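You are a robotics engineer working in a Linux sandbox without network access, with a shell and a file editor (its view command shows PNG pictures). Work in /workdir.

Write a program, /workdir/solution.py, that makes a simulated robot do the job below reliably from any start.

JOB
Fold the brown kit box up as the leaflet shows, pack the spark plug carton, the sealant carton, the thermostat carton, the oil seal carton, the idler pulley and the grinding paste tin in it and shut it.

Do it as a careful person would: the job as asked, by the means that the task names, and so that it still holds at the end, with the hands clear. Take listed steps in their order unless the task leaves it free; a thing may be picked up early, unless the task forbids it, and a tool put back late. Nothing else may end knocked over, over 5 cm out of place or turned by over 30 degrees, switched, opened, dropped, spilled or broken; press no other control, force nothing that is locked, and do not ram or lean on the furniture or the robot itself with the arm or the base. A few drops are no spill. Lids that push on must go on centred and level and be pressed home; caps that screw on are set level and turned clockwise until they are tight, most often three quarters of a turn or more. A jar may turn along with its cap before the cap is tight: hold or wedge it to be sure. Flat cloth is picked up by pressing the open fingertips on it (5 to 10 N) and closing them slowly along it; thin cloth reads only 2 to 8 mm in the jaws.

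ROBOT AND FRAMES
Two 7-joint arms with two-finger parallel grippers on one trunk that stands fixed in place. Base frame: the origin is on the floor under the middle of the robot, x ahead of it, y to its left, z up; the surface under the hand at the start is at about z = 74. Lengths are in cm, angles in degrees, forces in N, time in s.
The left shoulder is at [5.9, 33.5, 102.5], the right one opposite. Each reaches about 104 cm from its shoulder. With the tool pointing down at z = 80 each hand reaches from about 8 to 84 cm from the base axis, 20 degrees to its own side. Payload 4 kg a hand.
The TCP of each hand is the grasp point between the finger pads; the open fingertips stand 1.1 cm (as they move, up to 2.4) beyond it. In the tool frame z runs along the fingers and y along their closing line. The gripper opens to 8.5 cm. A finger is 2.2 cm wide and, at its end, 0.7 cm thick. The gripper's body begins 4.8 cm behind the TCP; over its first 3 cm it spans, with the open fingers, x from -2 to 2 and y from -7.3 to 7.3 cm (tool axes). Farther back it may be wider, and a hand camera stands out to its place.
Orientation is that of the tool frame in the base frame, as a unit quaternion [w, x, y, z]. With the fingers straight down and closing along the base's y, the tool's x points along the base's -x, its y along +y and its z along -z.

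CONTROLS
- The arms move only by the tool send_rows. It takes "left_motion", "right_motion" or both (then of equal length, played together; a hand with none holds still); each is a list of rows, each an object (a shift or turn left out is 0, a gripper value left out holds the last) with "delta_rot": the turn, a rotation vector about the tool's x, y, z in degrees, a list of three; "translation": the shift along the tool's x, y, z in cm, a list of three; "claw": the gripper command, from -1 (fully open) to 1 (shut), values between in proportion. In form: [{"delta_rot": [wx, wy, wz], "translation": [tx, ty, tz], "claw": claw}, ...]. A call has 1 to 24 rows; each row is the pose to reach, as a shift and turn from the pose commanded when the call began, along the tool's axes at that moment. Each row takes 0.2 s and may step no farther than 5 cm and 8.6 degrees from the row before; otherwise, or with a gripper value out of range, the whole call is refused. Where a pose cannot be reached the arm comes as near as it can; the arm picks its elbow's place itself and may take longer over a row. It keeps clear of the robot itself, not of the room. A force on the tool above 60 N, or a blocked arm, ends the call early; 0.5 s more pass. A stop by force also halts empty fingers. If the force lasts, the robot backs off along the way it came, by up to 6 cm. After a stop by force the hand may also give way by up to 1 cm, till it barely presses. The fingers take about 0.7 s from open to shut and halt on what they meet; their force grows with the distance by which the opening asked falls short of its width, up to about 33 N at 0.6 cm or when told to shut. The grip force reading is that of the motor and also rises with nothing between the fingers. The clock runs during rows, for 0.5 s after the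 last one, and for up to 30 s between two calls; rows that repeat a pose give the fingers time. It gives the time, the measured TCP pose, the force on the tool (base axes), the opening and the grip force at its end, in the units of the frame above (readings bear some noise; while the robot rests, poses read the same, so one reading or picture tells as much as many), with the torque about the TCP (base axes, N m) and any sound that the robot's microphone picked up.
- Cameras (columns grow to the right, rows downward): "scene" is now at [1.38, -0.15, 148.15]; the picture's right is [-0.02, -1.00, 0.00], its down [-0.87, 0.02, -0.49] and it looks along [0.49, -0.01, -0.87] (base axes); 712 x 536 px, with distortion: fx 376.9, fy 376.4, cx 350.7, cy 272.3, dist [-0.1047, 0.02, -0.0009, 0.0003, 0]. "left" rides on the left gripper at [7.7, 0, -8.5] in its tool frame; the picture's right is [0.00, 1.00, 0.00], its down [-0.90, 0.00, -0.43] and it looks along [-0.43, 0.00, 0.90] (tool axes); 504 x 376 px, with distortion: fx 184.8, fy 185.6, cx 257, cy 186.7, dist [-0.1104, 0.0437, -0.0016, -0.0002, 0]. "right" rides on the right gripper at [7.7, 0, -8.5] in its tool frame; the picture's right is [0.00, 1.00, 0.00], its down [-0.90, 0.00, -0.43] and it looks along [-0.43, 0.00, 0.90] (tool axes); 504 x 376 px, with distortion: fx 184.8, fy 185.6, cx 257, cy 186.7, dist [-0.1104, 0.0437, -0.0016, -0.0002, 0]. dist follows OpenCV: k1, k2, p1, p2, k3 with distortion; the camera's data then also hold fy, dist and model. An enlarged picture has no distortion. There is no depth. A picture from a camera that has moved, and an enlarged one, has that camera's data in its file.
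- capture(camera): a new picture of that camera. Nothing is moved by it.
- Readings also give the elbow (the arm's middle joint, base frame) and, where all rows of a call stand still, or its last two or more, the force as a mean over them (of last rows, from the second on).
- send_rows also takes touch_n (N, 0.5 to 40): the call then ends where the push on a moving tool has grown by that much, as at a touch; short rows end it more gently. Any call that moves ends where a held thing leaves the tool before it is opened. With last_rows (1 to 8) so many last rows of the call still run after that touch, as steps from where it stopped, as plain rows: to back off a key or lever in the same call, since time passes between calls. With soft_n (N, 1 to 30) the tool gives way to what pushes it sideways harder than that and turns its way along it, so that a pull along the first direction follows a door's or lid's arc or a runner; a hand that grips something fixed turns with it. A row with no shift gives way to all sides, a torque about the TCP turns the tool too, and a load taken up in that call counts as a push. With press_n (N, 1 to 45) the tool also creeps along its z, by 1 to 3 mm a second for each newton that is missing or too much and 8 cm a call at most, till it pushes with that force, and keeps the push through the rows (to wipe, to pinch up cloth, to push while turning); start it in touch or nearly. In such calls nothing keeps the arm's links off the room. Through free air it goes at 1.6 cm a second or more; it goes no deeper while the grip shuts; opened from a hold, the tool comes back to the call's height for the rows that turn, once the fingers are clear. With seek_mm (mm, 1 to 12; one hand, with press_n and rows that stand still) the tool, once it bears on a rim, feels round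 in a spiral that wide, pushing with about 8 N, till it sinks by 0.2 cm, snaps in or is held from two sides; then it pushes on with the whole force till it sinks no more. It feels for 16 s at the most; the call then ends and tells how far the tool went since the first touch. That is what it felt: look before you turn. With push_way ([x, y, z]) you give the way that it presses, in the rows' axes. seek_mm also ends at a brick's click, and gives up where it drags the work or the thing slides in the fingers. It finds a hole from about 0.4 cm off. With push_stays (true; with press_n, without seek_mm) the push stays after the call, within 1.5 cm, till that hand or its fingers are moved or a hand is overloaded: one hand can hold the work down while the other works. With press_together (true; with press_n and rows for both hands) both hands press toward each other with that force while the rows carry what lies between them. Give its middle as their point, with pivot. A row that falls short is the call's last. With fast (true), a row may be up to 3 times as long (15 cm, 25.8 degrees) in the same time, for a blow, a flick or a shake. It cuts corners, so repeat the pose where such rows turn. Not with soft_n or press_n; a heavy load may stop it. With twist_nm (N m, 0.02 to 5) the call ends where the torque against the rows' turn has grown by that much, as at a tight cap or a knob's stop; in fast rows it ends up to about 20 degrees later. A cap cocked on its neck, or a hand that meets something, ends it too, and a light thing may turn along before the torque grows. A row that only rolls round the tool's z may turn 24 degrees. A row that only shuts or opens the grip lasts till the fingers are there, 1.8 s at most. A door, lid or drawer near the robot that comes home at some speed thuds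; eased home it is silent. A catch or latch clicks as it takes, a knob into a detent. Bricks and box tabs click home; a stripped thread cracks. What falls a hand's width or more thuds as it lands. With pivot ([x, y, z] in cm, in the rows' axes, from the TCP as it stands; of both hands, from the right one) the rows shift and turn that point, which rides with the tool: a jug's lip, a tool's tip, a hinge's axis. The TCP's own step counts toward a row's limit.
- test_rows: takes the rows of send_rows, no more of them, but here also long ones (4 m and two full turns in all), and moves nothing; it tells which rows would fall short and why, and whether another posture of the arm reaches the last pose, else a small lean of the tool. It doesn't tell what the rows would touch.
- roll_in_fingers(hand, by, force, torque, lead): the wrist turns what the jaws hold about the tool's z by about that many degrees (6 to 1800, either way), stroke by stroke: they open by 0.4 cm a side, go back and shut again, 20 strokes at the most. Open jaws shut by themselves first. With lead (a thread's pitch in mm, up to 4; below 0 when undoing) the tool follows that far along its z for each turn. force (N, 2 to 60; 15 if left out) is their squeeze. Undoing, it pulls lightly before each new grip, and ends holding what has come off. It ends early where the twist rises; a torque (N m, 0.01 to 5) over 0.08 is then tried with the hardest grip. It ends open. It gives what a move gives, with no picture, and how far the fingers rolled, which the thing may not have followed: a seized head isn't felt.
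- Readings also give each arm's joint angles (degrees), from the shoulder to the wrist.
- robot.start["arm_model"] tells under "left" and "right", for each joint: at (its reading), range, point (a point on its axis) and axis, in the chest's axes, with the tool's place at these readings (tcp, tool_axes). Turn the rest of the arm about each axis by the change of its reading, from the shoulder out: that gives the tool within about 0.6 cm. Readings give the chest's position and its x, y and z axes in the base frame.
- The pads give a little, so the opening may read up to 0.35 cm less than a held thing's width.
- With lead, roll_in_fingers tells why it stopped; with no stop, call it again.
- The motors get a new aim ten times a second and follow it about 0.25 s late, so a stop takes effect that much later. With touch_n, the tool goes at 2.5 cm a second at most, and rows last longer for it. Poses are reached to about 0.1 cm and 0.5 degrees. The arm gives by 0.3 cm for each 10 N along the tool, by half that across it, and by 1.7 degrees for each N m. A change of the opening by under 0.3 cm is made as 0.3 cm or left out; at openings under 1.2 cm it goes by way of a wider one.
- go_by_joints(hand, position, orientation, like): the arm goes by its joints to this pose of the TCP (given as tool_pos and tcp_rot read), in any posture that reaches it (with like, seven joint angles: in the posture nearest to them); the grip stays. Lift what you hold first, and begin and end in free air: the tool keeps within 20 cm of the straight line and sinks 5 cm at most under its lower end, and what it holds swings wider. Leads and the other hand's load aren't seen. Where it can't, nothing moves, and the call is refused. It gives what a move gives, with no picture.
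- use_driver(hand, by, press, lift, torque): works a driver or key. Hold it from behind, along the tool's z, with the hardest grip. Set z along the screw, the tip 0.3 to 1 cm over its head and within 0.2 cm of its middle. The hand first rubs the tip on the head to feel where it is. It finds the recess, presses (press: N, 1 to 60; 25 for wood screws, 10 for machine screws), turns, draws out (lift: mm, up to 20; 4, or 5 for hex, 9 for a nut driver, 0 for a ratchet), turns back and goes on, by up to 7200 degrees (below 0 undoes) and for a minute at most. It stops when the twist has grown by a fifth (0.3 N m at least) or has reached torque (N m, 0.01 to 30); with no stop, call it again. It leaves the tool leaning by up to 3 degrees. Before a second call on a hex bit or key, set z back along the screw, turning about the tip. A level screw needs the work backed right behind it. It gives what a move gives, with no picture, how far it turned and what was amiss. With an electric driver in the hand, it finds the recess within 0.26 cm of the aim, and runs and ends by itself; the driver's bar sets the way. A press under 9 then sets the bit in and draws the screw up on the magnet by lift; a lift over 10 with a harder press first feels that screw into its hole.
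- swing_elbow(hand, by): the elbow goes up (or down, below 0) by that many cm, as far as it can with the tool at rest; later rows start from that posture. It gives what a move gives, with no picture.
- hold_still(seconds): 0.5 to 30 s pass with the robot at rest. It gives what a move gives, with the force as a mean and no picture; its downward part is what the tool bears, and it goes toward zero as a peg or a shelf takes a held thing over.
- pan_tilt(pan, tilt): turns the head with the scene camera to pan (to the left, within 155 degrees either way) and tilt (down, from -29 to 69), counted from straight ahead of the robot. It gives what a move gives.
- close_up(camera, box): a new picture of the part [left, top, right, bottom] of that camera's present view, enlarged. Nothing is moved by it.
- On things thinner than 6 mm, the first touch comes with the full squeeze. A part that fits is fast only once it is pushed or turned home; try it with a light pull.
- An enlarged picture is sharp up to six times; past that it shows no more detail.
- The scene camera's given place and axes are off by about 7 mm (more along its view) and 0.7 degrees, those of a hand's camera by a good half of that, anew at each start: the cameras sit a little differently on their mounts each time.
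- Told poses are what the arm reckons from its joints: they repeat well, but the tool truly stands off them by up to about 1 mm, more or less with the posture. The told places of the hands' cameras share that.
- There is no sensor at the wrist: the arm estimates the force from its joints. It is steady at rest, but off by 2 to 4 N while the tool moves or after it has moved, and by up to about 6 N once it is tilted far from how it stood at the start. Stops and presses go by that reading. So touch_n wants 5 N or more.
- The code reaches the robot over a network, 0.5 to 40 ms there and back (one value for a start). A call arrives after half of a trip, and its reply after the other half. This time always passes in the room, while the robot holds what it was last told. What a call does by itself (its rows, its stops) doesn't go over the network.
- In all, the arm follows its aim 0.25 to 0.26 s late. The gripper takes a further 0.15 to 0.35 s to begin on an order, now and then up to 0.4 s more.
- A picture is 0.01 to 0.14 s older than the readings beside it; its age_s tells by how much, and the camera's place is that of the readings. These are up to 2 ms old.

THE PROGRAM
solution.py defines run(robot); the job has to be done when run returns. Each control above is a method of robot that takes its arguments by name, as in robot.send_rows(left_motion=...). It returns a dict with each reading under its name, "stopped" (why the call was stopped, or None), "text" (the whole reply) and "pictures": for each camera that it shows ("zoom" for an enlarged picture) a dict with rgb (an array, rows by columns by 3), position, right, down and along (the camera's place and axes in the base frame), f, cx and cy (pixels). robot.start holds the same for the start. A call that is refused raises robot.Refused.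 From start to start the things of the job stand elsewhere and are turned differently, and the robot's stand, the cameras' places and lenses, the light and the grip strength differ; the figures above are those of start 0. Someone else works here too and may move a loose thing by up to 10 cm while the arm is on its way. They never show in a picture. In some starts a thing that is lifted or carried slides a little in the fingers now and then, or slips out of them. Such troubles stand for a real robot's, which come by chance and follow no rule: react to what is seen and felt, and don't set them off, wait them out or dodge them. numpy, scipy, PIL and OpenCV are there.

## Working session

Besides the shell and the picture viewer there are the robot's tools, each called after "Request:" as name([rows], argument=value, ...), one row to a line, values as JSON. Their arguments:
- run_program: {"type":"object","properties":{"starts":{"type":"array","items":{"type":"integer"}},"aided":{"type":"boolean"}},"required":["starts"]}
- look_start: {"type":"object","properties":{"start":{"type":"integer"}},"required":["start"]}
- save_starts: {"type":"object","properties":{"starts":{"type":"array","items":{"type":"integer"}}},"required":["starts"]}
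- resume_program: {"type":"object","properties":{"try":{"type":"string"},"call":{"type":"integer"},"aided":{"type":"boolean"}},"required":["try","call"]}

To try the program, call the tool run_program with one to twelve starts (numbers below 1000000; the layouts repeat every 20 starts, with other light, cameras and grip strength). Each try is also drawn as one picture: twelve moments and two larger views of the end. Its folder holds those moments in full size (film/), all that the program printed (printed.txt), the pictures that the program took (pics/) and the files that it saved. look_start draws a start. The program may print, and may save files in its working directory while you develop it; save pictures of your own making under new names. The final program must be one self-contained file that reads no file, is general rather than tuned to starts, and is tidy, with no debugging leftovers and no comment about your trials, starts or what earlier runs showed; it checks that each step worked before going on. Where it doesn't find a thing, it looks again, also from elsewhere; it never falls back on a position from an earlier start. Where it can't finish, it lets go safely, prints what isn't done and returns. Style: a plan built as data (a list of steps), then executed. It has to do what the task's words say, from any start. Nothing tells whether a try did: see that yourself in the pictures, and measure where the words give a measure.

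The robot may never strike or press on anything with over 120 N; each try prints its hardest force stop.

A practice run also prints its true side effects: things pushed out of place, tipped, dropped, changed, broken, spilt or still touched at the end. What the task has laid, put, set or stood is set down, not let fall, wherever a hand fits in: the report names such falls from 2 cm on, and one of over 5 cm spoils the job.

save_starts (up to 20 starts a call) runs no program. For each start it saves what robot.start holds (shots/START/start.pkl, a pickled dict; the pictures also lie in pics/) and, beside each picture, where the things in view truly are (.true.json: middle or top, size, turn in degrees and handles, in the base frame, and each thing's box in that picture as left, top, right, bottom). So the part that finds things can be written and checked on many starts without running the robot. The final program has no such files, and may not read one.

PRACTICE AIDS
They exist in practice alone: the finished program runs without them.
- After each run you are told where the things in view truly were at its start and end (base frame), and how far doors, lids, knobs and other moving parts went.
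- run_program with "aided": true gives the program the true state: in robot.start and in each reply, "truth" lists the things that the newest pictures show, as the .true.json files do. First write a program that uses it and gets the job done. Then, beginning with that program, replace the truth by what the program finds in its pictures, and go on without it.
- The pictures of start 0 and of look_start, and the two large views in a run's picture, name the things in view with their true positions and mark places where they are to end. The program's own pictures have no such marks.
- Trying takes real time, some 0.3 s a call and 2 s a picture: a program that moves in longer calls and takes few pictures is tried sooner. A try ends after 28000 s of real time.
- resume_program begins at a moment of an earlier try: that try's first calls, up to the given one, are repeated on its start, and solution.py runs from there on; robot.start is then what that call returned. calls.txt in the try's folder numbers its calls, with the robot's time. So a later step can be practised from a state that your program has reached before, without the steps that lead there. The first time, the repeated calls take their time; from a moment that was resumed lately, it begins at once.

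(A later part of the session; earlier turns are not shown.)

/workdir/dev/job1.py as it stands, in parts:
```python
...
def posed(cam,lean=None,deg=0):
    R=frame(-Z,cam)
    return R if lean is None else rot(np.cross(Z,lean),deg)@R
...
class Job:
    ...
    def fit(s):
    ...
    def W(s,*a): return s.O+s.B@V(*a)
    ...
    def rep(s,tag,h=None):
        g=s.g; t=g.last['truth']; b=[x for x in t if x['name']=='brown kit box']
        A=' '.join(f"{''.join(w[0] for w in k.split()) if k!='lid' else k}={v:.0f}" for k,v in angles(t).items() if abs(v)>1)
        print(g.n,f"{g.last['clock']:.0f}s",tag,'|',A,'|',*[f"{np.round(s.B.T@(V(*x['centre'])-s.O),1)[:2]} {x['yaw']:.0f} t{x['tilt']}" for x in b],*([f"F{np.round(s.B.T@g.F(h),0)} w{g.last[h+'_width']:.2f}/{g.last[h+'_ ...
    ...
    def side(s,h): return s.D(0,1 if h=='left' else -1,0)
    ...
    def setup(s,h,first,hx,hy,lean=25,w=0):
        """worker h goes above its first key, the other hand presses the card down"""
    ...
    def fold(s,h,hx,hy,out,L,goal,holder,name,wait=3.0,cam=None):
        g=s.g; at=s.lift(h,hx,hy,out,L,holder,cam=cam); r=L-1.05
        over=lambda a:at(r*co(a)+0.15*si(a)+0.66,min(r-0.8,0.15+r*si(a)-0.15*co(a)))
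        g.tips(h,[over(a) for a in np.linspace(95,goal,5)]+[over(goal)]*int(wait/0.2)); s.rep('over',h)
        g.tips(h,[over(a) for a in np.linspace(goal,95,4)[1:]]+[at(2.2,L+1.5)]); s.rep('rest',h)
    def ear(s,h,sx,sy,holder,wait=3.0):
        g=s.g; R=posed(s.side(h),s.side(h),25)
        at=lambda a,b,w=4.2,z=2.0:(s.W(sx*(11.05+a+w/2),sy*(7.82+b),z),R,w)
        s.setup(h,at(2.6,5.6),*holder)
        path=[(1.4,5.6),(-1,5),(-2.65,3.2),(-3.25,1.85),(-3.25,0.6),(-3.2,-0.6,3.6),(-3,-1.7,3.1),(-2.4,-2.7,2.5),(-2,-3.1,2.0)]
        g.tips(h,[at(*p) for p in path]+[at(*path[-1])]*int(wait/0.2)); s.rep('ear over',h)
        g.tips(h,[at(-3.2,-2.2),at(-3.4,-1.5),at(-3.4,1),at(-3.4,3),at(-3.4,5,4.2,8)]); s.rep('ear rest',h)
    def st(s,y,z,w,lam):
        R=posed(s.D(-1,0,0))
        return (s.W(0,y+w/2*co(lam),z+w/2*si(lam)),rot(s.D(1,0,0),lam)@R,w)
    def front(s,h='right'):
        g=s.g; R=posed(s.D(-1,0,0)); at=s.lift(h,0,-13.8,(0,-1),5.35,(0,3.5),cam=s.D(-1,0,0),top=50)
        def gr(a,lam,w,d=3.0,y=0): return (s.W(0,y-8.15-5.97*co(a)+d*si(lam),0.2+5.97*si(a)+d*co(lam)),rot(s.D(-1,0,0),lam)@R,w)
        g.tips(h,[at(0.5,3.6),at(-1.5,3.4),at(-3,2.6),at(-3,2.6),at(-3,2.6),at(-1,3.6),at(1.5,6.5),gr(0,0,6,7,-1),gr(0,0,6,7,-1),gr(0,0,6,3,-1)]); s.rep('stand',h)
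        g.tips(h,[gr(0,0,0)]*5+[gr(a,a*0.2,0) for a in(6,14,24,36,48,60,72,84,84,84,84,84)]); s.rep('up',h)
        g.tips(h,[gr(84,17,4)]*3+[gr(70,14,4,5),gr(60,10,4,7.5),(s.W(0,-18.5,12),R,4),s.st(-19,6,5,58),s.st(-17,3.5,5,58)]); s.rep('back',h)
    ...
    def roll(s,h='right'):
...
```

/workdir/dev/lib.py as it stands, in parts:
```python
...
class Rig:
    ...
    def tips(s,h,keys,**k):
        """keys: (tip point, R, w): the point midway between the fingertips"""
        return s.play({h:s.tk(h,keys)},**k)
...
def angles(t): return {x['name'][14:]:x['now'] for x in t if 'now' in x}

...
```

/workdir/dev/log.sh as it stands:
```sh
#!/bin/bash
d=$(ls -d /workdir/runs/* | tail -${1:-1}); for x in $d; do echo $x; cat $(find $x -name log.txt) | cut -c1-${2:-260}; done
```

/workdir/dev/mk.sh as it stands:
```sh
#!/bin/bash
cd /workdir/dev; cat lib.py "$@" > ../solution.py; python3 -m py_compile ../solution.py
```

Request:
resume_program(try="020_start8", call=2, aided=true)

```text
start 8: the program ran to its end; ended at 57 s after 16 calls; force stops 0; side effects: kit box is still touched; picture: runs/040_start8/film.png
truly, at the start (base frame, cm): brown kit box middle [57.3, -7.8, 74.1], turned -12.0 degrees; spark plug carton middle [50.3, 32.0, 75.2], turned -80.0 degrees; brown kit box inside top [57.3, -7.6, 74.3], turned -12.0 degrees; sealant carton middle [82.1, 26.1, 75.1], turned 116.0 degrees; thermostat carton middle [42.3, -30.4, 75.4], turned -28.0 degrees; oil seal carton middle [47.0, -42.9, 74.9], turned 136.0 degrees; idler pulley middle [72.9, -37.5, 75.2], turned 147.0 degrees; grinding paste tin middle [60.2, 37.0, 75.2], turned -136.0 degrees; brown kit box inner wall middle [53.8, -24.1, 74.1], turned to -0.0 degrees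 (shut 90.0, open 0.0); brown kit box wall top middle [54.4, -21.3, 74.1], turned to -0.0 degrees (shut 90.0, open 0.0); brown kit box front wall middle [55.0, -18.4, 74.1], turned to -0.0 degrees (shut 90.0, open 0.0); brown kit box right front ear middle [68.1, -21.1, 74.1], turned to -0.0 degrees (shut 90.0, open 0.0); brown kit box left lid wing middle [49.8, 15.8, 74.1], turned to 0.0 degrees (shut 90.0, open 0.0); brown kit box left front ear middle [42.0, -15.5, 74.1], turned to -0.0 degrees (shut 90.0, open 0.0); brown kit box lid middle [61.7, 12.9, 74.1], turned to 0.0 degrees (shut 90.0, open 0.0); brown kit box lid flap middle [63.8, 22.5, 74.1], turned to 0.0 degrees (shut 90.0, open 0.0)
truly, at the end (base frame, cm): brown kit box middle [57.7, -8.1, 74.1], turned -12.0 degrees; spark plug carton middle [50.3, 32.0, 75.2], turned -80.0 degrees; brown kit box inside top [57.7, -7.9, 74.3], turned -12.0 degrees; sealant carton middle [82.1, 26.1, 75.1], turned 116.0 degrees; thermostat carton middle [42.3, -30.4, 75.4], turned -28.0 degrees; oil seal carton middle [47.0, -42.9, 74.9], turned 136.0 degrees; idler pulley middle [72.9, -37.5, 75.2], turned 147.0 degrees; grinding paste tin middle [60.2, 37.0, 75.2], turned -136.0 degrees; brown kit box left side middle [47.2, -5.8, 76.8], turned to 88.5 degrees (shut 90.0, open 0.0); brown kit box right side middle [68.3, -10.4, 76.8], turned to 86.2 degrees (shut 90.0, open 0.0); brown kit box left back ear middle [47.6, 4.5, 76.7], turned to -38.8 degrees (shut 90.0, open 0.0); brown kit box back wall middle [60.0, 2.5, 74.1], turned to 0.1 degrees (shut 90.0, open 0.0); brown kit box right back ear middle [72.0, -0.6, 76.7], turned to -31.7 degrees (shut 90.0, open 0.0); brown kit box right front ear middle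 [67.6, -20.8, 76.7], turned to -31.7 degrees (shut 90.0, open 0.0); brown kit box left front ear middle [43.3, -15.2, 76.7], turned to -38.8 degrees (shut 90.0, open 0.0); brown kit box front wall middle [55.4, -18.6, 74.2], turned to 0.1 degrees (shut 90.0, open 0.0)
truly, parts that move: brown kit box inner wall turns from 90 (shut) to 0 (open) degrees: -0 at the start, -0 to -0 on the way, -0 at the end; brown kit box wall top turns from 90 (shut) to 0 (open) degrees: -0 at the start, -0 to -0 on the way, -0 at the end; brown kit box front wall turns from 90 (shut) to 0 (open) degrees: -0 at the start, -0 to 0.1 on the way, 0.1 at the end; brown kit box right front ear turns from 90 (shut) to 0 (open) degrees: -0 at the start, -68.8 to -0 on the way, -31.7 at the end; brown kit box left lid wing turns from 90 (shut) to 0 (open) degrees: 0 at the start, 0 to 0 on the way, 0 at the end; brown kit box left front ear turns from 90 (shut) to 0 (open) degrees: -0 at the start, -77 to -0 on the way, -38.8 at the end; brown kit box lid turns from 90 (shut) to 0 (open) degrees: 0 at the start, 0 to 0 on the way, 0 at the end; brown kit box lid flap turns from 90 (shut) to 0 (open) degrees: 0 at the start, 0 to 0 on the way, 0 at the end
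```

```bash
cd /workdir; dev/log.sh
```

```text
/workdir/runs/040_start8
2 28s up | ls=45 | [ 0.6 -0.1] -12 t0 F[-10.  -1.   1.] w0.00/27 tip[-14.2  -0.    3.7]
3 31s arc | ls=69 | [ 0.7 -0. ] -12 t0 F[-7. -0.  3.] w0.00/27 tip[-13.2  -0.1   3.4]
  GAP 2.3 row 5 of 6
4 32s 158 | ls=140 lbe=-9 lfe=-9 | [ 0.7 -0. ] -12 t0 F[-9. -2. 10.] w0.00/26 tip[-7.7 -0.   2.4]
  GAP 2.0 row 0 of 2
5 33s 166 | ls=146 lbe=-24 lfe=-24 | [ 0.7 -0. ] -12 t0 F[-10.  -3.  15.] w0.00/27 tip[-7.5 -0.   2.1]
  GAP 1.9 row 0 of 2
6 34s 174 | ls=151 lbe=-40 lfe=-40 | [ 0.7 -0. ] -12 t0 F[-9. -5. 20.] w0.00/26 tip[-7.3 -0.   1.8]
  GAP 1.6 row 0 of 2
7 35s 182 | ls=161 lbe=-76 lfe=-76 | [ 0.7 -0. ] -12 t0 F[-6. -4. 21.] w0.00/27 tip[-7.  -0.   1.3]
  GAP 1.6 row 0 of 5
8 37s held | ls=161 lbe=-77 lfe=-77 | [ 0.7 -0. ] -12 t0 F[-6. -4. 21.] w0.00/26 tip[-7.  -0.   1.3]
9 38s rest | ls=89 lbe=-39 lfe=-39 | [ 0.7 -0. ] -12 t0 F[-2. -1. -1.] w0.00/26 tip[-12.9  -0.1   6.9]
11 46s up | rs=51 ls=88 lbe=-39 lfe=-39 | [-0.3 -0.1] -12 t0 F[ 7. -5.  3.] w0.00/26 tip[14.2 -0.5  4.2]
12 50s arc | rs=76 ls=88 lbe=-39 lfe=-39 | [-0.3 -0.2] -12 t0 F[4. 1. 0.] w0.00/27 tip[13.1 -0.1  3.4]
  GAP 2.3 row 5 of 6
13 51s 158 | rs=140 ls=88 lbe=-39 rbe=-8 rfe=-8 lfe=-39 | [-0.3 -0.2] -12 t0 F[ 7. -1. 10.] w0.00/26 tip[ 7.9 -0.2  2.8]
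  GAP 1.9 row 0 of 2
14 52s 174 | rs=146 ls=88 lbe=-39 rbe=-25 rfe=-25 lfe=-39 | [-0.3 -0.2] -12 t0 F[ 3. -3. 21.] w0.00/26 tip[ 7.6 -0.2  2.3]
  GAP 1.9 row 0 of 12
15 55s held | rs=158 ls=88 rbe=-69 rfe=-69 lbe=-39 lfe=-39 | [-0.3 -0.2] -12 t0 F[ 1. -2. 12.] w0.00/27 tip[ 7.2 -0.1  1.6]
16 57s rest | ls=88 rs=86 lbe=-39 rbe=-32 rfe=-32 lfe=-39 | [-0.3 -0.2] -12 t0 F[-1.  0.  0.] w0.00/27 tip[12.8 -0.1  6.9]
```

```bash
cd /workdir/dev; python3 - <<'E'
s=open('job1.py').read()
i=s.index('    def ear('); k=s.index('    def st(')
s=s[:i]+'''    def ear(s,h,sx,sy,holder,wait=3.0):
        g=s.g; R=posed(s.side(h),s.side(h),25)
        at=lambda a,b,w=4.2,z=2.0:(s.W(sx*(10.65+a+w/2),sy*(7.82+b),z),R,w)
        s.setup(h,at(6,1.5,0),*holder)
        path=[(5,2.8),(4,3.8),(2.7,4.9),(1.4,5.4),(0.2,5.4),(-1,5,4.2,1.8),(-1.9,4.2,4.2,1.8),(-2.6,3.2),(-3.1,1.85,4.2,2.3),(-3.1,0.6,4.2,2.5),(-3.1,-0.6,3.7,2.3),(-2.8,-1.7,3.1),(-2.1,-2.7,2.4),(-1.7,-3.1,1.85)]
        g.tips(h,[at(*p) for p in path]+[at(*path[-1])]*int(wait/0.2)); s.rep('ear over',h)
        g.tips(h,[at(-3,-2.2),at(-3.2,-1.5),at(-3.2,1),at(-3.2,3),at(-3.2,5,4.2,8)]); s.rep('ear rest',h)
'''+s[k:]
open('job1.py','w').write(s)
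E
cat > e10.py <<'E'
def run(robot):
    j=Job(robot); g=j.g; h='right'
    for sx in(-1,1):
        j.fold(h,sx*10.65,0,(sx,0),5.35,182,(-6*sx,1),'',wait=3.6); j.fit()
    j.ear('right',1,-1,(0,4),wait=2); j.ear('right',-1,-1,(0,4),wait=2); j.fit()
    if angles(g.last['truth'])['left front ear']<70: return
    j.front(); j.fit(); j.roll()
E
sed -i 's/np.linspace(95,goal,5)/np.linspace(95,goal,8)/' job1.py
./mk.sh job1.py e10.py; python3 fake.py 8 2>&1| grep -i -e gap -e error
```

```text
  GAP 1.6 row 7 of 26
  GAP 1.6 row 7 of 26
```

Request:
resume_program(try="020_start8", call=2, aided=true)

```text
start 8: the program ran to its end; ended at 110 s after 34 calls; force stops 0; side effects: kit box is still touched; picture: runs/041_start8/film.png
truly, at the start (base frame, cm): brown kit box middle [57.3, -7.8, 74.1], turned -12.0 degrees; spark plug carton middle [50.3, 32.0, 75.2], turned -80.0 degrees; brown kit box inside top [57.3, -7.6, 74.3], turned -12.0 degrees; sealant carton middle [82.1, 26.1, 75.1], turned 116.0 degrees; thermostat carton middle [42.3, -30.4, 75.4], turned -28.0 degrees; oil seal carton middle [47.0, -42.9, 74.9], turned 136.0 degrees; idler pulley middle [72.9, -37.5, 75.2], turned 147.0 degrees; grinding paste tin middle [60.2, 37.0, 75.2], turned -136.0 degrees; brown kit box inner wall middle [53.8, -24.1, 74.1], turned to -0.0 degrees (shut 90.0, open 0.0); brown kit box wall top middle [54.4, -21.3, 74.1], turned to -0.0 degrees (shut 90.0, open 0.0); brown kit box front wall middle [55.0, -18.4, 74.1], turned to -0.0 degrees (shut 90.0, open 0.0); brown kit box right front ear middle [68.1, -21.1, 74.1], turned to -0.0 degrees (shut 90.0, open 0.0); brown kit box left lid wing middle [49.8, 15.8, 74.1], turned to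 0.0 degrees (shut 90.0, open 0.0); brown kit box left front ear middle [42.0, -15.5, 74.1], turned to -0.0 degrees (shut 90.0, open 0.0); brown kit box lid middle [61.7, 12.9, 74.1], turned to 0.0 degrees (shut 90.0, open 0.0); brown kit box lid flap middle [63.8, 22.5, 74.1], turned to 0.0 degrees (shut 90.0, open 0.0)
truly, at the end (base frame, cm): brown kit box middle [57.9, -8.1, 74.1], turned -13.0 degrees; spark plug carton middle [50.3, 32.0, 75.2], turned -80.0 degrees; brown kit box inside top [57.9, -7.9, 74.3], turned -13.0 degrees; sealant carton middle [82.1, 26.1, 75.1], turned 116.0 degrees; thermostat carton middle [42.3, -30.4, 75.4], turned -28.0 degrees; oil seal carton middle [47.0, -42.9, 74.9], turned 136.0 degrees; idler pulley middle [72.9, -37.5, 75.2], turned 147.0 degrees; grinding paste tin middle [60.2, 37.0, 75.2], turned -136.0 degrees; brown kit box back wall middle [60.3, 2.4, 74.2], turned to 0.2 degrees (shut 90.0, open 0.0); brown kit box left side middle [47.4, -5.6, 76.8], turned to 87.6 degrees (shut 90.0, open 0.0); brown kit box right side middle [68.3, -10.6, 76.8], turned to 88.6 degrees (shut 90.0, open 0.0); brown kit box right back ear middle [72.4, -1.2, 76.7], turned to -39.0 degrees (shut 90.0, open 0.0); brown kit box left back ear middle [47.8, 4.6, 76.7], turned to -40.9 degrees (shut 90.0, open 0.0); brown kit box front wall middle [55.6, -17.7, 76.2], turned to 49.8 degrees (shut 90.0, open 0.0); brown kit box inner wall middle [55.6, -17.5, 80.4], turned to 69.4 degrees (shut 90.0, open 0.0); brown kit box left front ear middle [48.4, -14.1, 76.9], turned to 87.4 degrees (shut 90.0, open 0.0)
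truly, parts that move: brown kit box inner wall turns from 90 (shut) to 0 (open) degrees: -0 at the start, -0 to 127.6 on the way, 69.4 at the end; brown kit box wall top turns from 90 (shut) to 0 (open) degrees: -0 at the start, -0 to 49.3 on the way, 49.3 at the end; brown kit box front wall turns from 90 (shut) to 0 (open) degrees: -0 at the start, -0.1 to 90.5 on the way, 49.8 at the end; brown kit box right front ear turns from 90 (shut) to 0 (open) degrees: -0 at the start, -75.6 to 157.2 on the way, 90 at the end; brown kit box left lid wing turns from 90 (shut) to 0 (open) degrees: 0 at the start, 0 to 0 on the way, 0 at the end; brown kit box left front ear turns from 90 (shut) to 0 (open) degrees: -0 at the start, -77.4 to 158.2 on the way, 87.4 at the end; brown kit box lid turns from 90 (shut) to 0 (open) degrees: 0 at the start, -0.1 to 0 on the way, -0.1 at the end; brown kit box lid flap turns from 90 (shut) to 0 (open) degrees: 0 at the start, 0 to 0 on the way, 0 at the end
```

```bash
cd /workdir; dev/log.sh | grep -v GAP; python3 dev/show.py c2 w600
```

```text
/workdir/runs/041_start8
2 28s up | ls=45 | [ 0.7 -0. ] -12 t0 F[-9.  0.  1.] w0.00/26 tip[-14.2  -0.    3.8]
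3 31s arc | ls=68 | [ 0.7 -0. ] -12 t0 F[-7. -1.  3.] w0.00/27 tip[-13.2  -0.1   3.3]
5 37s over | ls=161 lbe=-77 lfe=-77 | [ 0.7 -0. ] -12 t0 F[-7. -4. 23.] w0.00/26 tip[-7.1  0.   1.3]
6 38s rest | ls=91 lfe=-41 lbe=-41 | [ 0.7 -0. ] -12 t0 F[-2. -1. -1.] w0.00/26 tip[-12.9  -0.1   6.9]
8 46s up | rs=50 ls=91 lbe=-41 lfe=-41 | [-0.4 -0.2] -12 t0 F[ 7. -5.  2.] w0.00/27 tip[14.2 -0.4  4.1]
9 50s arc | rs=76 ls=91 lbe=-41 lfe=-41 | [-0.4 -0.2] -13 t0 F[4. 1. 0.] w0.00/26 tip[13.  -0.   3.4]
11 56s over | rs=160 ls=91 rbe=-76 rfe=-76 lbe=-41 lfe=-41 | [-0.4 -0.2] -13 t0 F[ 2. -3. 18.] w0.00/27 tip[ 7.2 -0.1  1.5]
12 58s rest | ls=91 rs=90 lbe=-41 rbe=-39 rfe=-39 lfe=-41 | [-0.4 -0.2] -13 t0 F[ 0. -1. -1.] w0.00/26 tip[12.9 -0.1  6.8]
15 67s ear over | rfe=157 rs=91 ls=91 lbe=-41 rbe=-39 | [0.1 0. ] -13 t0 F[ 1. -2. -3.] w1.92/2 tip[ 9.9 -4.8  2. ]
16 69s ear rest | rfe=87 ls=91 rs=89 lbe=-41 rbe=-39 | [ 0.1 -0.1] -13 t0 F[-1.  0. -1.] w4.22/0 tip[  9.6 -13.    8. ]
19 79s ear over | lfe=158 ls=88 rs=89 lbe=-41 rbe=-39 | [ 0.1 -0.1] -13 t0 F[-0. -2. -1.] w1.92/0 tip[-9.8 -4.8  2. ]
20 81s ear rest | lfe=87 rs=89 ls=86 rbe=-39 lbe=-41 | [ 0.1 -0.1] -13 t0 F[-1. -2. -0.] w4.19/0 tip[ -9.5 -13.    8.1]
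22 89s up | iw=36 wt=21 rs=89 ls=86 rfe=87 lfe=87 | [0.1 0.2] -13 t0 F[ -1. -12.   8.] w0.00/27 tip[  0.2 -17.1   4.5]
23 91s arc | iw=53 wt=21 fw=2 rs=89 ls=86 rfe=87 lfe=87 | [0.1 0.2] -13 t0 F[-1. -6.  1.] w0.00/27 tip[  0.2 -16.4   3.4]
24 94s stand | iw=63 wt=8 fw=1 rfe=87 lfe=87 rs=89 ls=86 | [0.1 0.2] -13 t0 F[ 1. -1.  2.] w6.05/0 tip[  0.  -15.2   3.3]
25 98s up | iw=25 wt=5 fw=77 rfe=89 lfe=88 rs=88 ls=86 | [0.1 0.2] -13 t1 F[ 0. -4. -5.] w0.32/28 tip[ 0.1 -8.2  9.1]
26 102s back | iw=50 wt=8 fw=38 rs=88 ls=86 rfe=87 lfe=87 | [0.1 0.2] -13 t0 F[-1.  0.  1.] w4.99/0 tip[  0.1 -15.7   5.7]
27 104s near | iw=62 wt=8 fw=86 rfe=89 lfe=89 rs=88 ls=86 | [0. 0.] -13 t0 F[-1. -3. -1.] w5.79/2 tip[ 0.1 -6.6  6.6]
28 106s (2.5, -4.85, 3.5) | wt=15 iw=115 fw=87 rfe=89 lfe=89 rs=88 ls=86 | [0. 0.] -13 t0 F[-2. -4.  4.] w3.58/4 tip[ 0.1 -6.7  3.2]
29 106s (1.8, -6.55, 1.9) | wt=28 iw=128 fw=90 rfe=90 lfe=90 ls=87 rs=88 | [0. 0.] -13 t0 F[-2. -1. 11.] w2.05/9 tip[ 0.1 -7.3  2.7]
30 108s (1.4, -7.9, 1.4) | wt=48 iw=125 fw=90 rfe=90 lfe=90 ls=87 rs=88 | [ 0.  -0.1] -13 t0 F[-2.  2. 12.] w1.25/17 tip[ 0.1 -7.7  2.2]
33 110s off | ls=88 rs=89 rbe=-39 lbe=-41 fw=50 iw=69 lfe=87 | [ 0.1 -0.1] -13 t0 F[-1.  2. -1.] w3.01/0 tip[  0.1 -22.   14.2]
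/workdir/runs/041_start8 2
```

View /workdir/pics/t.png

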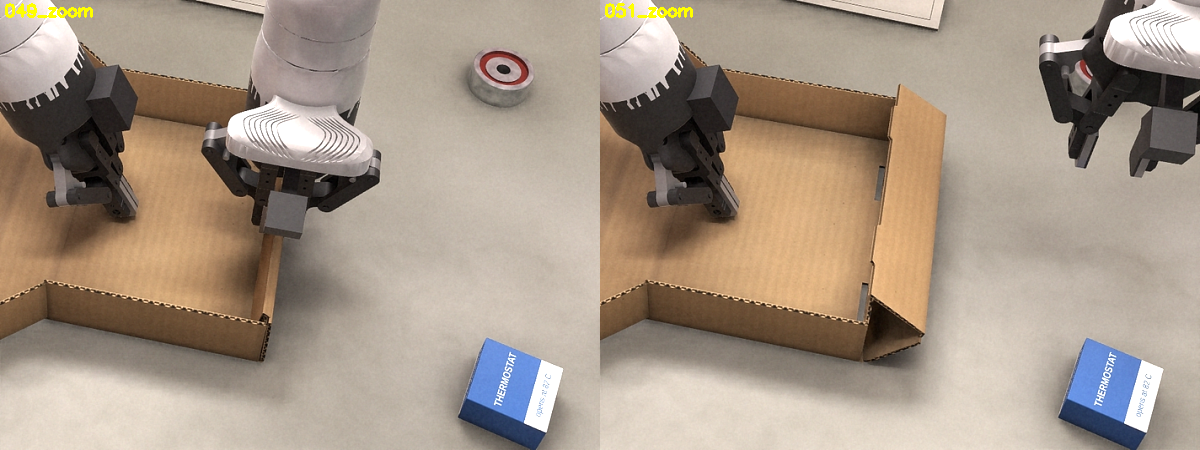

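```bash
cd /workdir; ls; ls dev; cat dev/lib.py
```

```text
__pycache__
dev
pics
runs
shots
solution.py
start0
arm_const.py
e1.py
e10.py
e11.py
e12.py
e13.py
e2.py
e3.py
e4.py
e5.py
e6.py
e7.py
e8.py
e9.py
fake.py
job0.py
job1.py
lib.py
log.sh
mk.sh
show.py
tops.py
import numpy as np, cv2, time
from scipy.spatial.transform import Rotation as Rot
np.set_printoptions(precision=2, suppress=True, linewidth=200)
V=lambda *a: np.array(a,float)
def unit(v): v=np.asarray(v,float); return v/np.linalg.norm(v)
def rot(axis,deg): return Rot.from_rotvec(unit(axis)*np.radians(deg)).as_matrix()
X,Y,Z=np.eye(3)
DOWN=np.diag([-1.,1,-1])
def quat(q): return Rot.from_quat([q[1],q[2],q[3],q[0]]).as_matrix()
def tip_reach(w): return np.sqrt(5.7**2-(3.7-(8.5-w)/2)**2)-3.235
def claw(w): return float(np.clip(1-2*w/8.5,-1,1))
class Rig:
    def __init__(s,robot):
        s.r=robot; s.last=robot.start; s.cmd={}; s.n=0; s.w={}
        for h in('left','right'):
            s.sync(h); s.w[h]=s.last[h+'_width'] if s.last[h+'_width']>0.5 else 0
    def meas(s,h): return np.array(s.last[h+'_tool_pos']),quat(s.last[h+'_tcp_rot'])
    def sync(s,h): s.cmd[h]=s.meas(h)
    def call(s,name,**k):
        r=getattr(s.r,name)(**k); s.n+=1
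        if 'left_tool_pos' in r: s.last=r
        return r
    def play(s,paths,step=4.5,turn=8.0,free=False,**opt):
        """paths: hand -> list of (p,R,w) key poses, all lists of equal length"""
        if free:
            for h in paths: s.sync(h)
        hs=list(paths); cur={h:(*s.cmd[h],s.w[h]) for h in hs}; rows={h:[] for h in hs}
        for i in range(len(paths[hs[0]])):
            n=1
            for h in hs:
                p,R,w=paths[h][i]; p0,R0,w0=cur[h]
                n=max(n,int(np.ceil(np.linalg.norm(p-p0)/step)),int(np.ceil(np.degrees(Rot.from_matrix(R0.T@R).magnitude())/turn)))
            for h in hs:
                p,R,w=paths[h][i]; p0,R0,w0=cur[h]; rv=Rot.from_matrix(R0.T@R).as_rotvec()
                if w is None: w=w0
                for k in range(1,n+1): rows[h].append((p0+(p-p0)*k/n,R0@Rot.from_rotvec(rv*k/n).as_matrix(),w))
                cur[h]=(p,R,w)
        gaps=[hand_gap(*[rows[h][i] if h in rows else (*s.cmd[h],s.w[h]) for h in('left','right')]) for i in range(len(rows[hs[0]]))]
        if min(gaps)<2.5: print('  GAP',round(min(gaps),1),'row',int(np.argmin(gaps)),'of',len(gaps))
        if min(gaps)<0.9: raise RuntimeError('hands too near')
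        N=len(rows[hs[0]]); m=int(np.ceil(N/np.ceil(N/21)))
        for i in range(0,N,m):
            a={}
            for h in hs:
                p0,R0=s.cmd[h]
                a[h+'_motion']=[dict(translation=(R0.T@(p-p0)).tolist(),delta_rot=np.degrees(Rot.from_matrix(R0.T@R).as_rotvec()).tolist(),claw=claw(w)) for p,R,w in rows[h][i:i+m]]
            r=s.call('send_rows',**a,**opt)
            for h in hs:
                p,R,w=rows[h][i:i+m][-1]; s.cmd[h]=(p,R); s.w[h]=w
                if r['stopped'] or 'press_n' in opt or 'soft_n' in opt: s.sync(h)
            if 'short' in r['text'] or 'reach' in r['text']: print('  TEXT',r['text'][:300].replace('\n',' '))
            if r['stopped']:
                print('  stopped',s.n,r['stopped']); break
        return r
    def tips(s,h,keys,**k):
        """keys: (tip point, R, w): the point midway between the fingertips"""
        return s.play({h:s.tk(h,keys)},**k)
    def tk(s,h,keys):
        out=[];w0=s.w[h]
        for p,R,w in keys:
            w0=w0 if w is None else w
            out.append((np.asarray(p,float)-R[:,2]*tip_reach(w0),R,w0))
        return out
    def tip(s,h):
        p,R=s.meas(h); return p+R[:,2]*tip_reach(s.last[h+'_width'])
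    def F(s,h): return np.array(s.last[h+'_ft_force'])
    def pic(s,cam,box=None):
        if box is None: r=s.call('capture',camera=cam); s.lp=r; return r['pictures'][cam]
        r=s.call('close_up',camera=cam,box=[int(b) for b in box]); s.lp=r; return r['pictures']['zoom']
def project(c,P):
    d=np.atleast_2d(P)-c['position']; z=d@c['along']; x=d@c['right']/z; y=d@c['down']/z
    if c.get('dist') is not None:
        k1,k2,p1,p2,k3=c['dist']; r2=x*x+y*y; g=1+r2*(k1+r2*(k2+r2*k3))
        x,y=x*g+2*p1*x*y+p2*(r2+2*x*x),y*g+p1*(r2+2*y*y)+2*p2*x*y
    return np.stack([c['f']*x+c['cx'],c.get('fy',c['f'])*y+c['cy']],-1)
def truth_box(t):
    for x in t:
        if x['name']=='brown kit box': return np.array([*x['centre'][:2],74.0]),rot(Z,x['yaw'])
def angles(t): return {x['name'][14:]:x['now'] for x in t if 'now' in x}

_log=open('log.txt','w')
def print(*a):
    _log.write(' '.join(str(np.round(x,2)) if isinstance(x,(float,np.floating)) else str(x) for x in a)+'\n'); _log.flush()
def report(g,tag,cam='right',hands=('left','right')):
    if cam:
        u=g.pic(cam) if cam!='none' else None; t=g.lp['truth']
    else: t=g.last['truth']
    b=[x for x in t if x['name']=='brown kit box']
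    print(g.n,tag,' '.join(f'{k}={v}' for k,v in angles(t).items() if abs(v)>0.5),*[f"box {x['centre']} {x['yaw']} {x['tilt']}" for x in b],*[f'{h[0]}{np.round(g.F(h),1)}' for h in hands])
def box_fit(t):
    """box pose from the truth, using the pivots for a finer yaw"""
    O,B=truth_box(t)
    for x in t:
        if x['name'] in('brown kit box left side','brown kit box right side') and x['name'].endswith('left side'):
            a=np.array(x['axis']); B=rot(Z,np.degrees(np.arctan2(-a[0],a[1])))
    return O,B
class Kin:
    def __init__(s,start,h):
        m=start['arm_model'][h]; C=np.array(start['chest axes']).T; c=np.array(start['chest position'])
        s.q0=np.array(m['at']); s.lim=np.array(m['range']); s.pt=np.array(m['point'])@C.T+c; s.ax=np.array([unit(a) for a in m['axis']])@C.T
        s.p0=C@m['tcp']+c; s.R0=Rot.from_matrix(C@np.array(m['tool_axes']).T).as_matrix()
    def fk(s,q):
        R=np.eye(3); t=np.zeros(3); pts=[]; axs=[]
        Rs=Rot.from_rotvec(s.ax*np.radians(q-s.q0)[:,None]).as_matrix()
        for i in range(7):
            pts.append(R@s.pt[i]+t); axs.append(R@s.ax[i])
            t=t+R@(s.pt[i]-Rs[i]@s.pt[i]); R=R@Rs[i]
        return R@s.p0+t,R@s.R0,np.array(pts),np.array(axs)
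    def ik(s,p,R,q,pull=None,n=60):
        q=np.array(q,float)
        for i in range(n):
            p1,R1,pts,axs=s.fk(q)
            e=np.r_[(p-p1)/30,Rot.from_matrix(R@R1.T).as_rotvec()]
            J=np.vstack([np.cross(axs,p1-pts).T/30,axs.T]); Ji=J.T@np.linalg.inv(J@J.T+1e-4*np.eye(6))
            d=Ji@e
            if pull is not None and i<n-8: d+=(np.eye(7)-Ji@J)@np.radians(pull-q)*0.3
            elif np.linalg.norm(e)<1e-4: break
            q=np.clip(q+np.degrees(d)*min(1,0.3/max(1e-9,np.abs(d).max())),s.lim[:,0],s.lim[:,1])
        return q,np.linalg.norm(e)*30
def toq(R): x,y,z,w=Rot.from_matrix(R).as_quat(); return [w,x,y,z]
def jump(g,h,p,R,like):
    q,e=Kin(g.r.start,h).ik(p,R,like,pull=np.array(like,float)) if 'arm_model' in g.r.start else (np.array(like),0)
    r=g.call('go_by_joints',hand=h,position=list(map(float,p)),orientation=list(map(float,toq(R))),like=list(map(float,q))); g.sync(h)
    print('jump',h,q.round(),round(e,2),r[h+'_joint angles'],r['clock'])
FLIP=V(-5,50,-55,95,-125,-65,-20)
def frame(z,x):
    z=unit(z); x=unit(x-z*(z@x)); return np.stack([x,np.cross(z,x),z],1)
def pinch(g,h,edge,u,cam,w0=8.4,w1=6.9,w2=6.0,top=16,dz=1.3,rep=None):
    """edge: point on the table under the free edge; u: outward; cam: side of the camera"""
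    R0=frame(-Z,cam); ax=np.cross(u,Z); m=edge+u*(0.4-w0/2)
    g.tips(h,[(m+Z*3,R0,w0),(m+Z*1.5,R0,w0),(m+Z*1.5,R0,w0)],free=True);g.tips(h,[(m+Z,R0,w0)],free=True)
    m0=m+Z*(0.15-dz)
    g.tips(h,[(m0,R0,w0)],step=0.4)
    g.tips(h,[(m0,R0,w1)]*3)
    if rep: rep('in')
    piv=m0-u*3.6+Z*0.15
    g.tips(h,[(piv+rot(ax,a)@(m0-piv),rot(ax,a)@R0,w1+(w2-w1)*a/top) for a in np.linspace(0,top,9)[1:]])
    if rep: rep('up')
    p,R=g.cmd[h]
    g.play({h:[(p+Z*1.0,R,8.5)]*4+[(p+Z*6+u*0.5,R,8.5)]})
    if rep: rep('rest')
def hand_points(w):
    """surface samples of a gripper in the tool frame, from the TCP"""
    P=[]
    def box(x0,x1,y,d0,d1,y0=None):
        for x in np.linspace(x0,x1,max(2,int((x1-x0)/1.2)+1)):
            for d in np.linspace(d0,d1,max(2,int((d1-d0)/1.2)+1)):
                for yy in np.linspace(-y,y,max(2,int(2*y/1.2)+1)): P.append((x,yy,2.44-d))
    e=2.44-tip_reach(w); k=w/8.5
    box(-1.1,1.1,1.25+w/2,e,3.8+e); box(-1.35,1.35,2.9+3.3*k,4.8,6); box(-1.95,1.95,4.5+2.5*k,6.8,7.5); box(-1.95,1.95,6.1+1.2*k,8.5,10.5)
    box(-5.8,0,2.2,10.2,14); box(2,9.5,1.8,9.1,12.7); box(0,7.5,4.7,16,19.5)
    for d in np.arange(11,38,1.2):
        r=3.75 if d<16 else 4.6
        for a in np.arange(0,6.28,0.35): P.append((r*np.cos(a),r*np.sin(a),2.44-d))
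    return np.array(P)
from scipy.spatial import cKDTree
_hp={}
def hand_gap(a,b):
    Q=[]
    for p,R,w in (a,b):
        w=round(w*2)/2
        if w not in _hp: _hp[w]=hand_points(w)
        Q.append(p+_hp[w]@R.T)
    if np.linalg.norm(a[0]-b[0])>45: return 30
    return cKDTree(Q[0]).query(Q[1],distance_upper_bound=6)[0].min()
```

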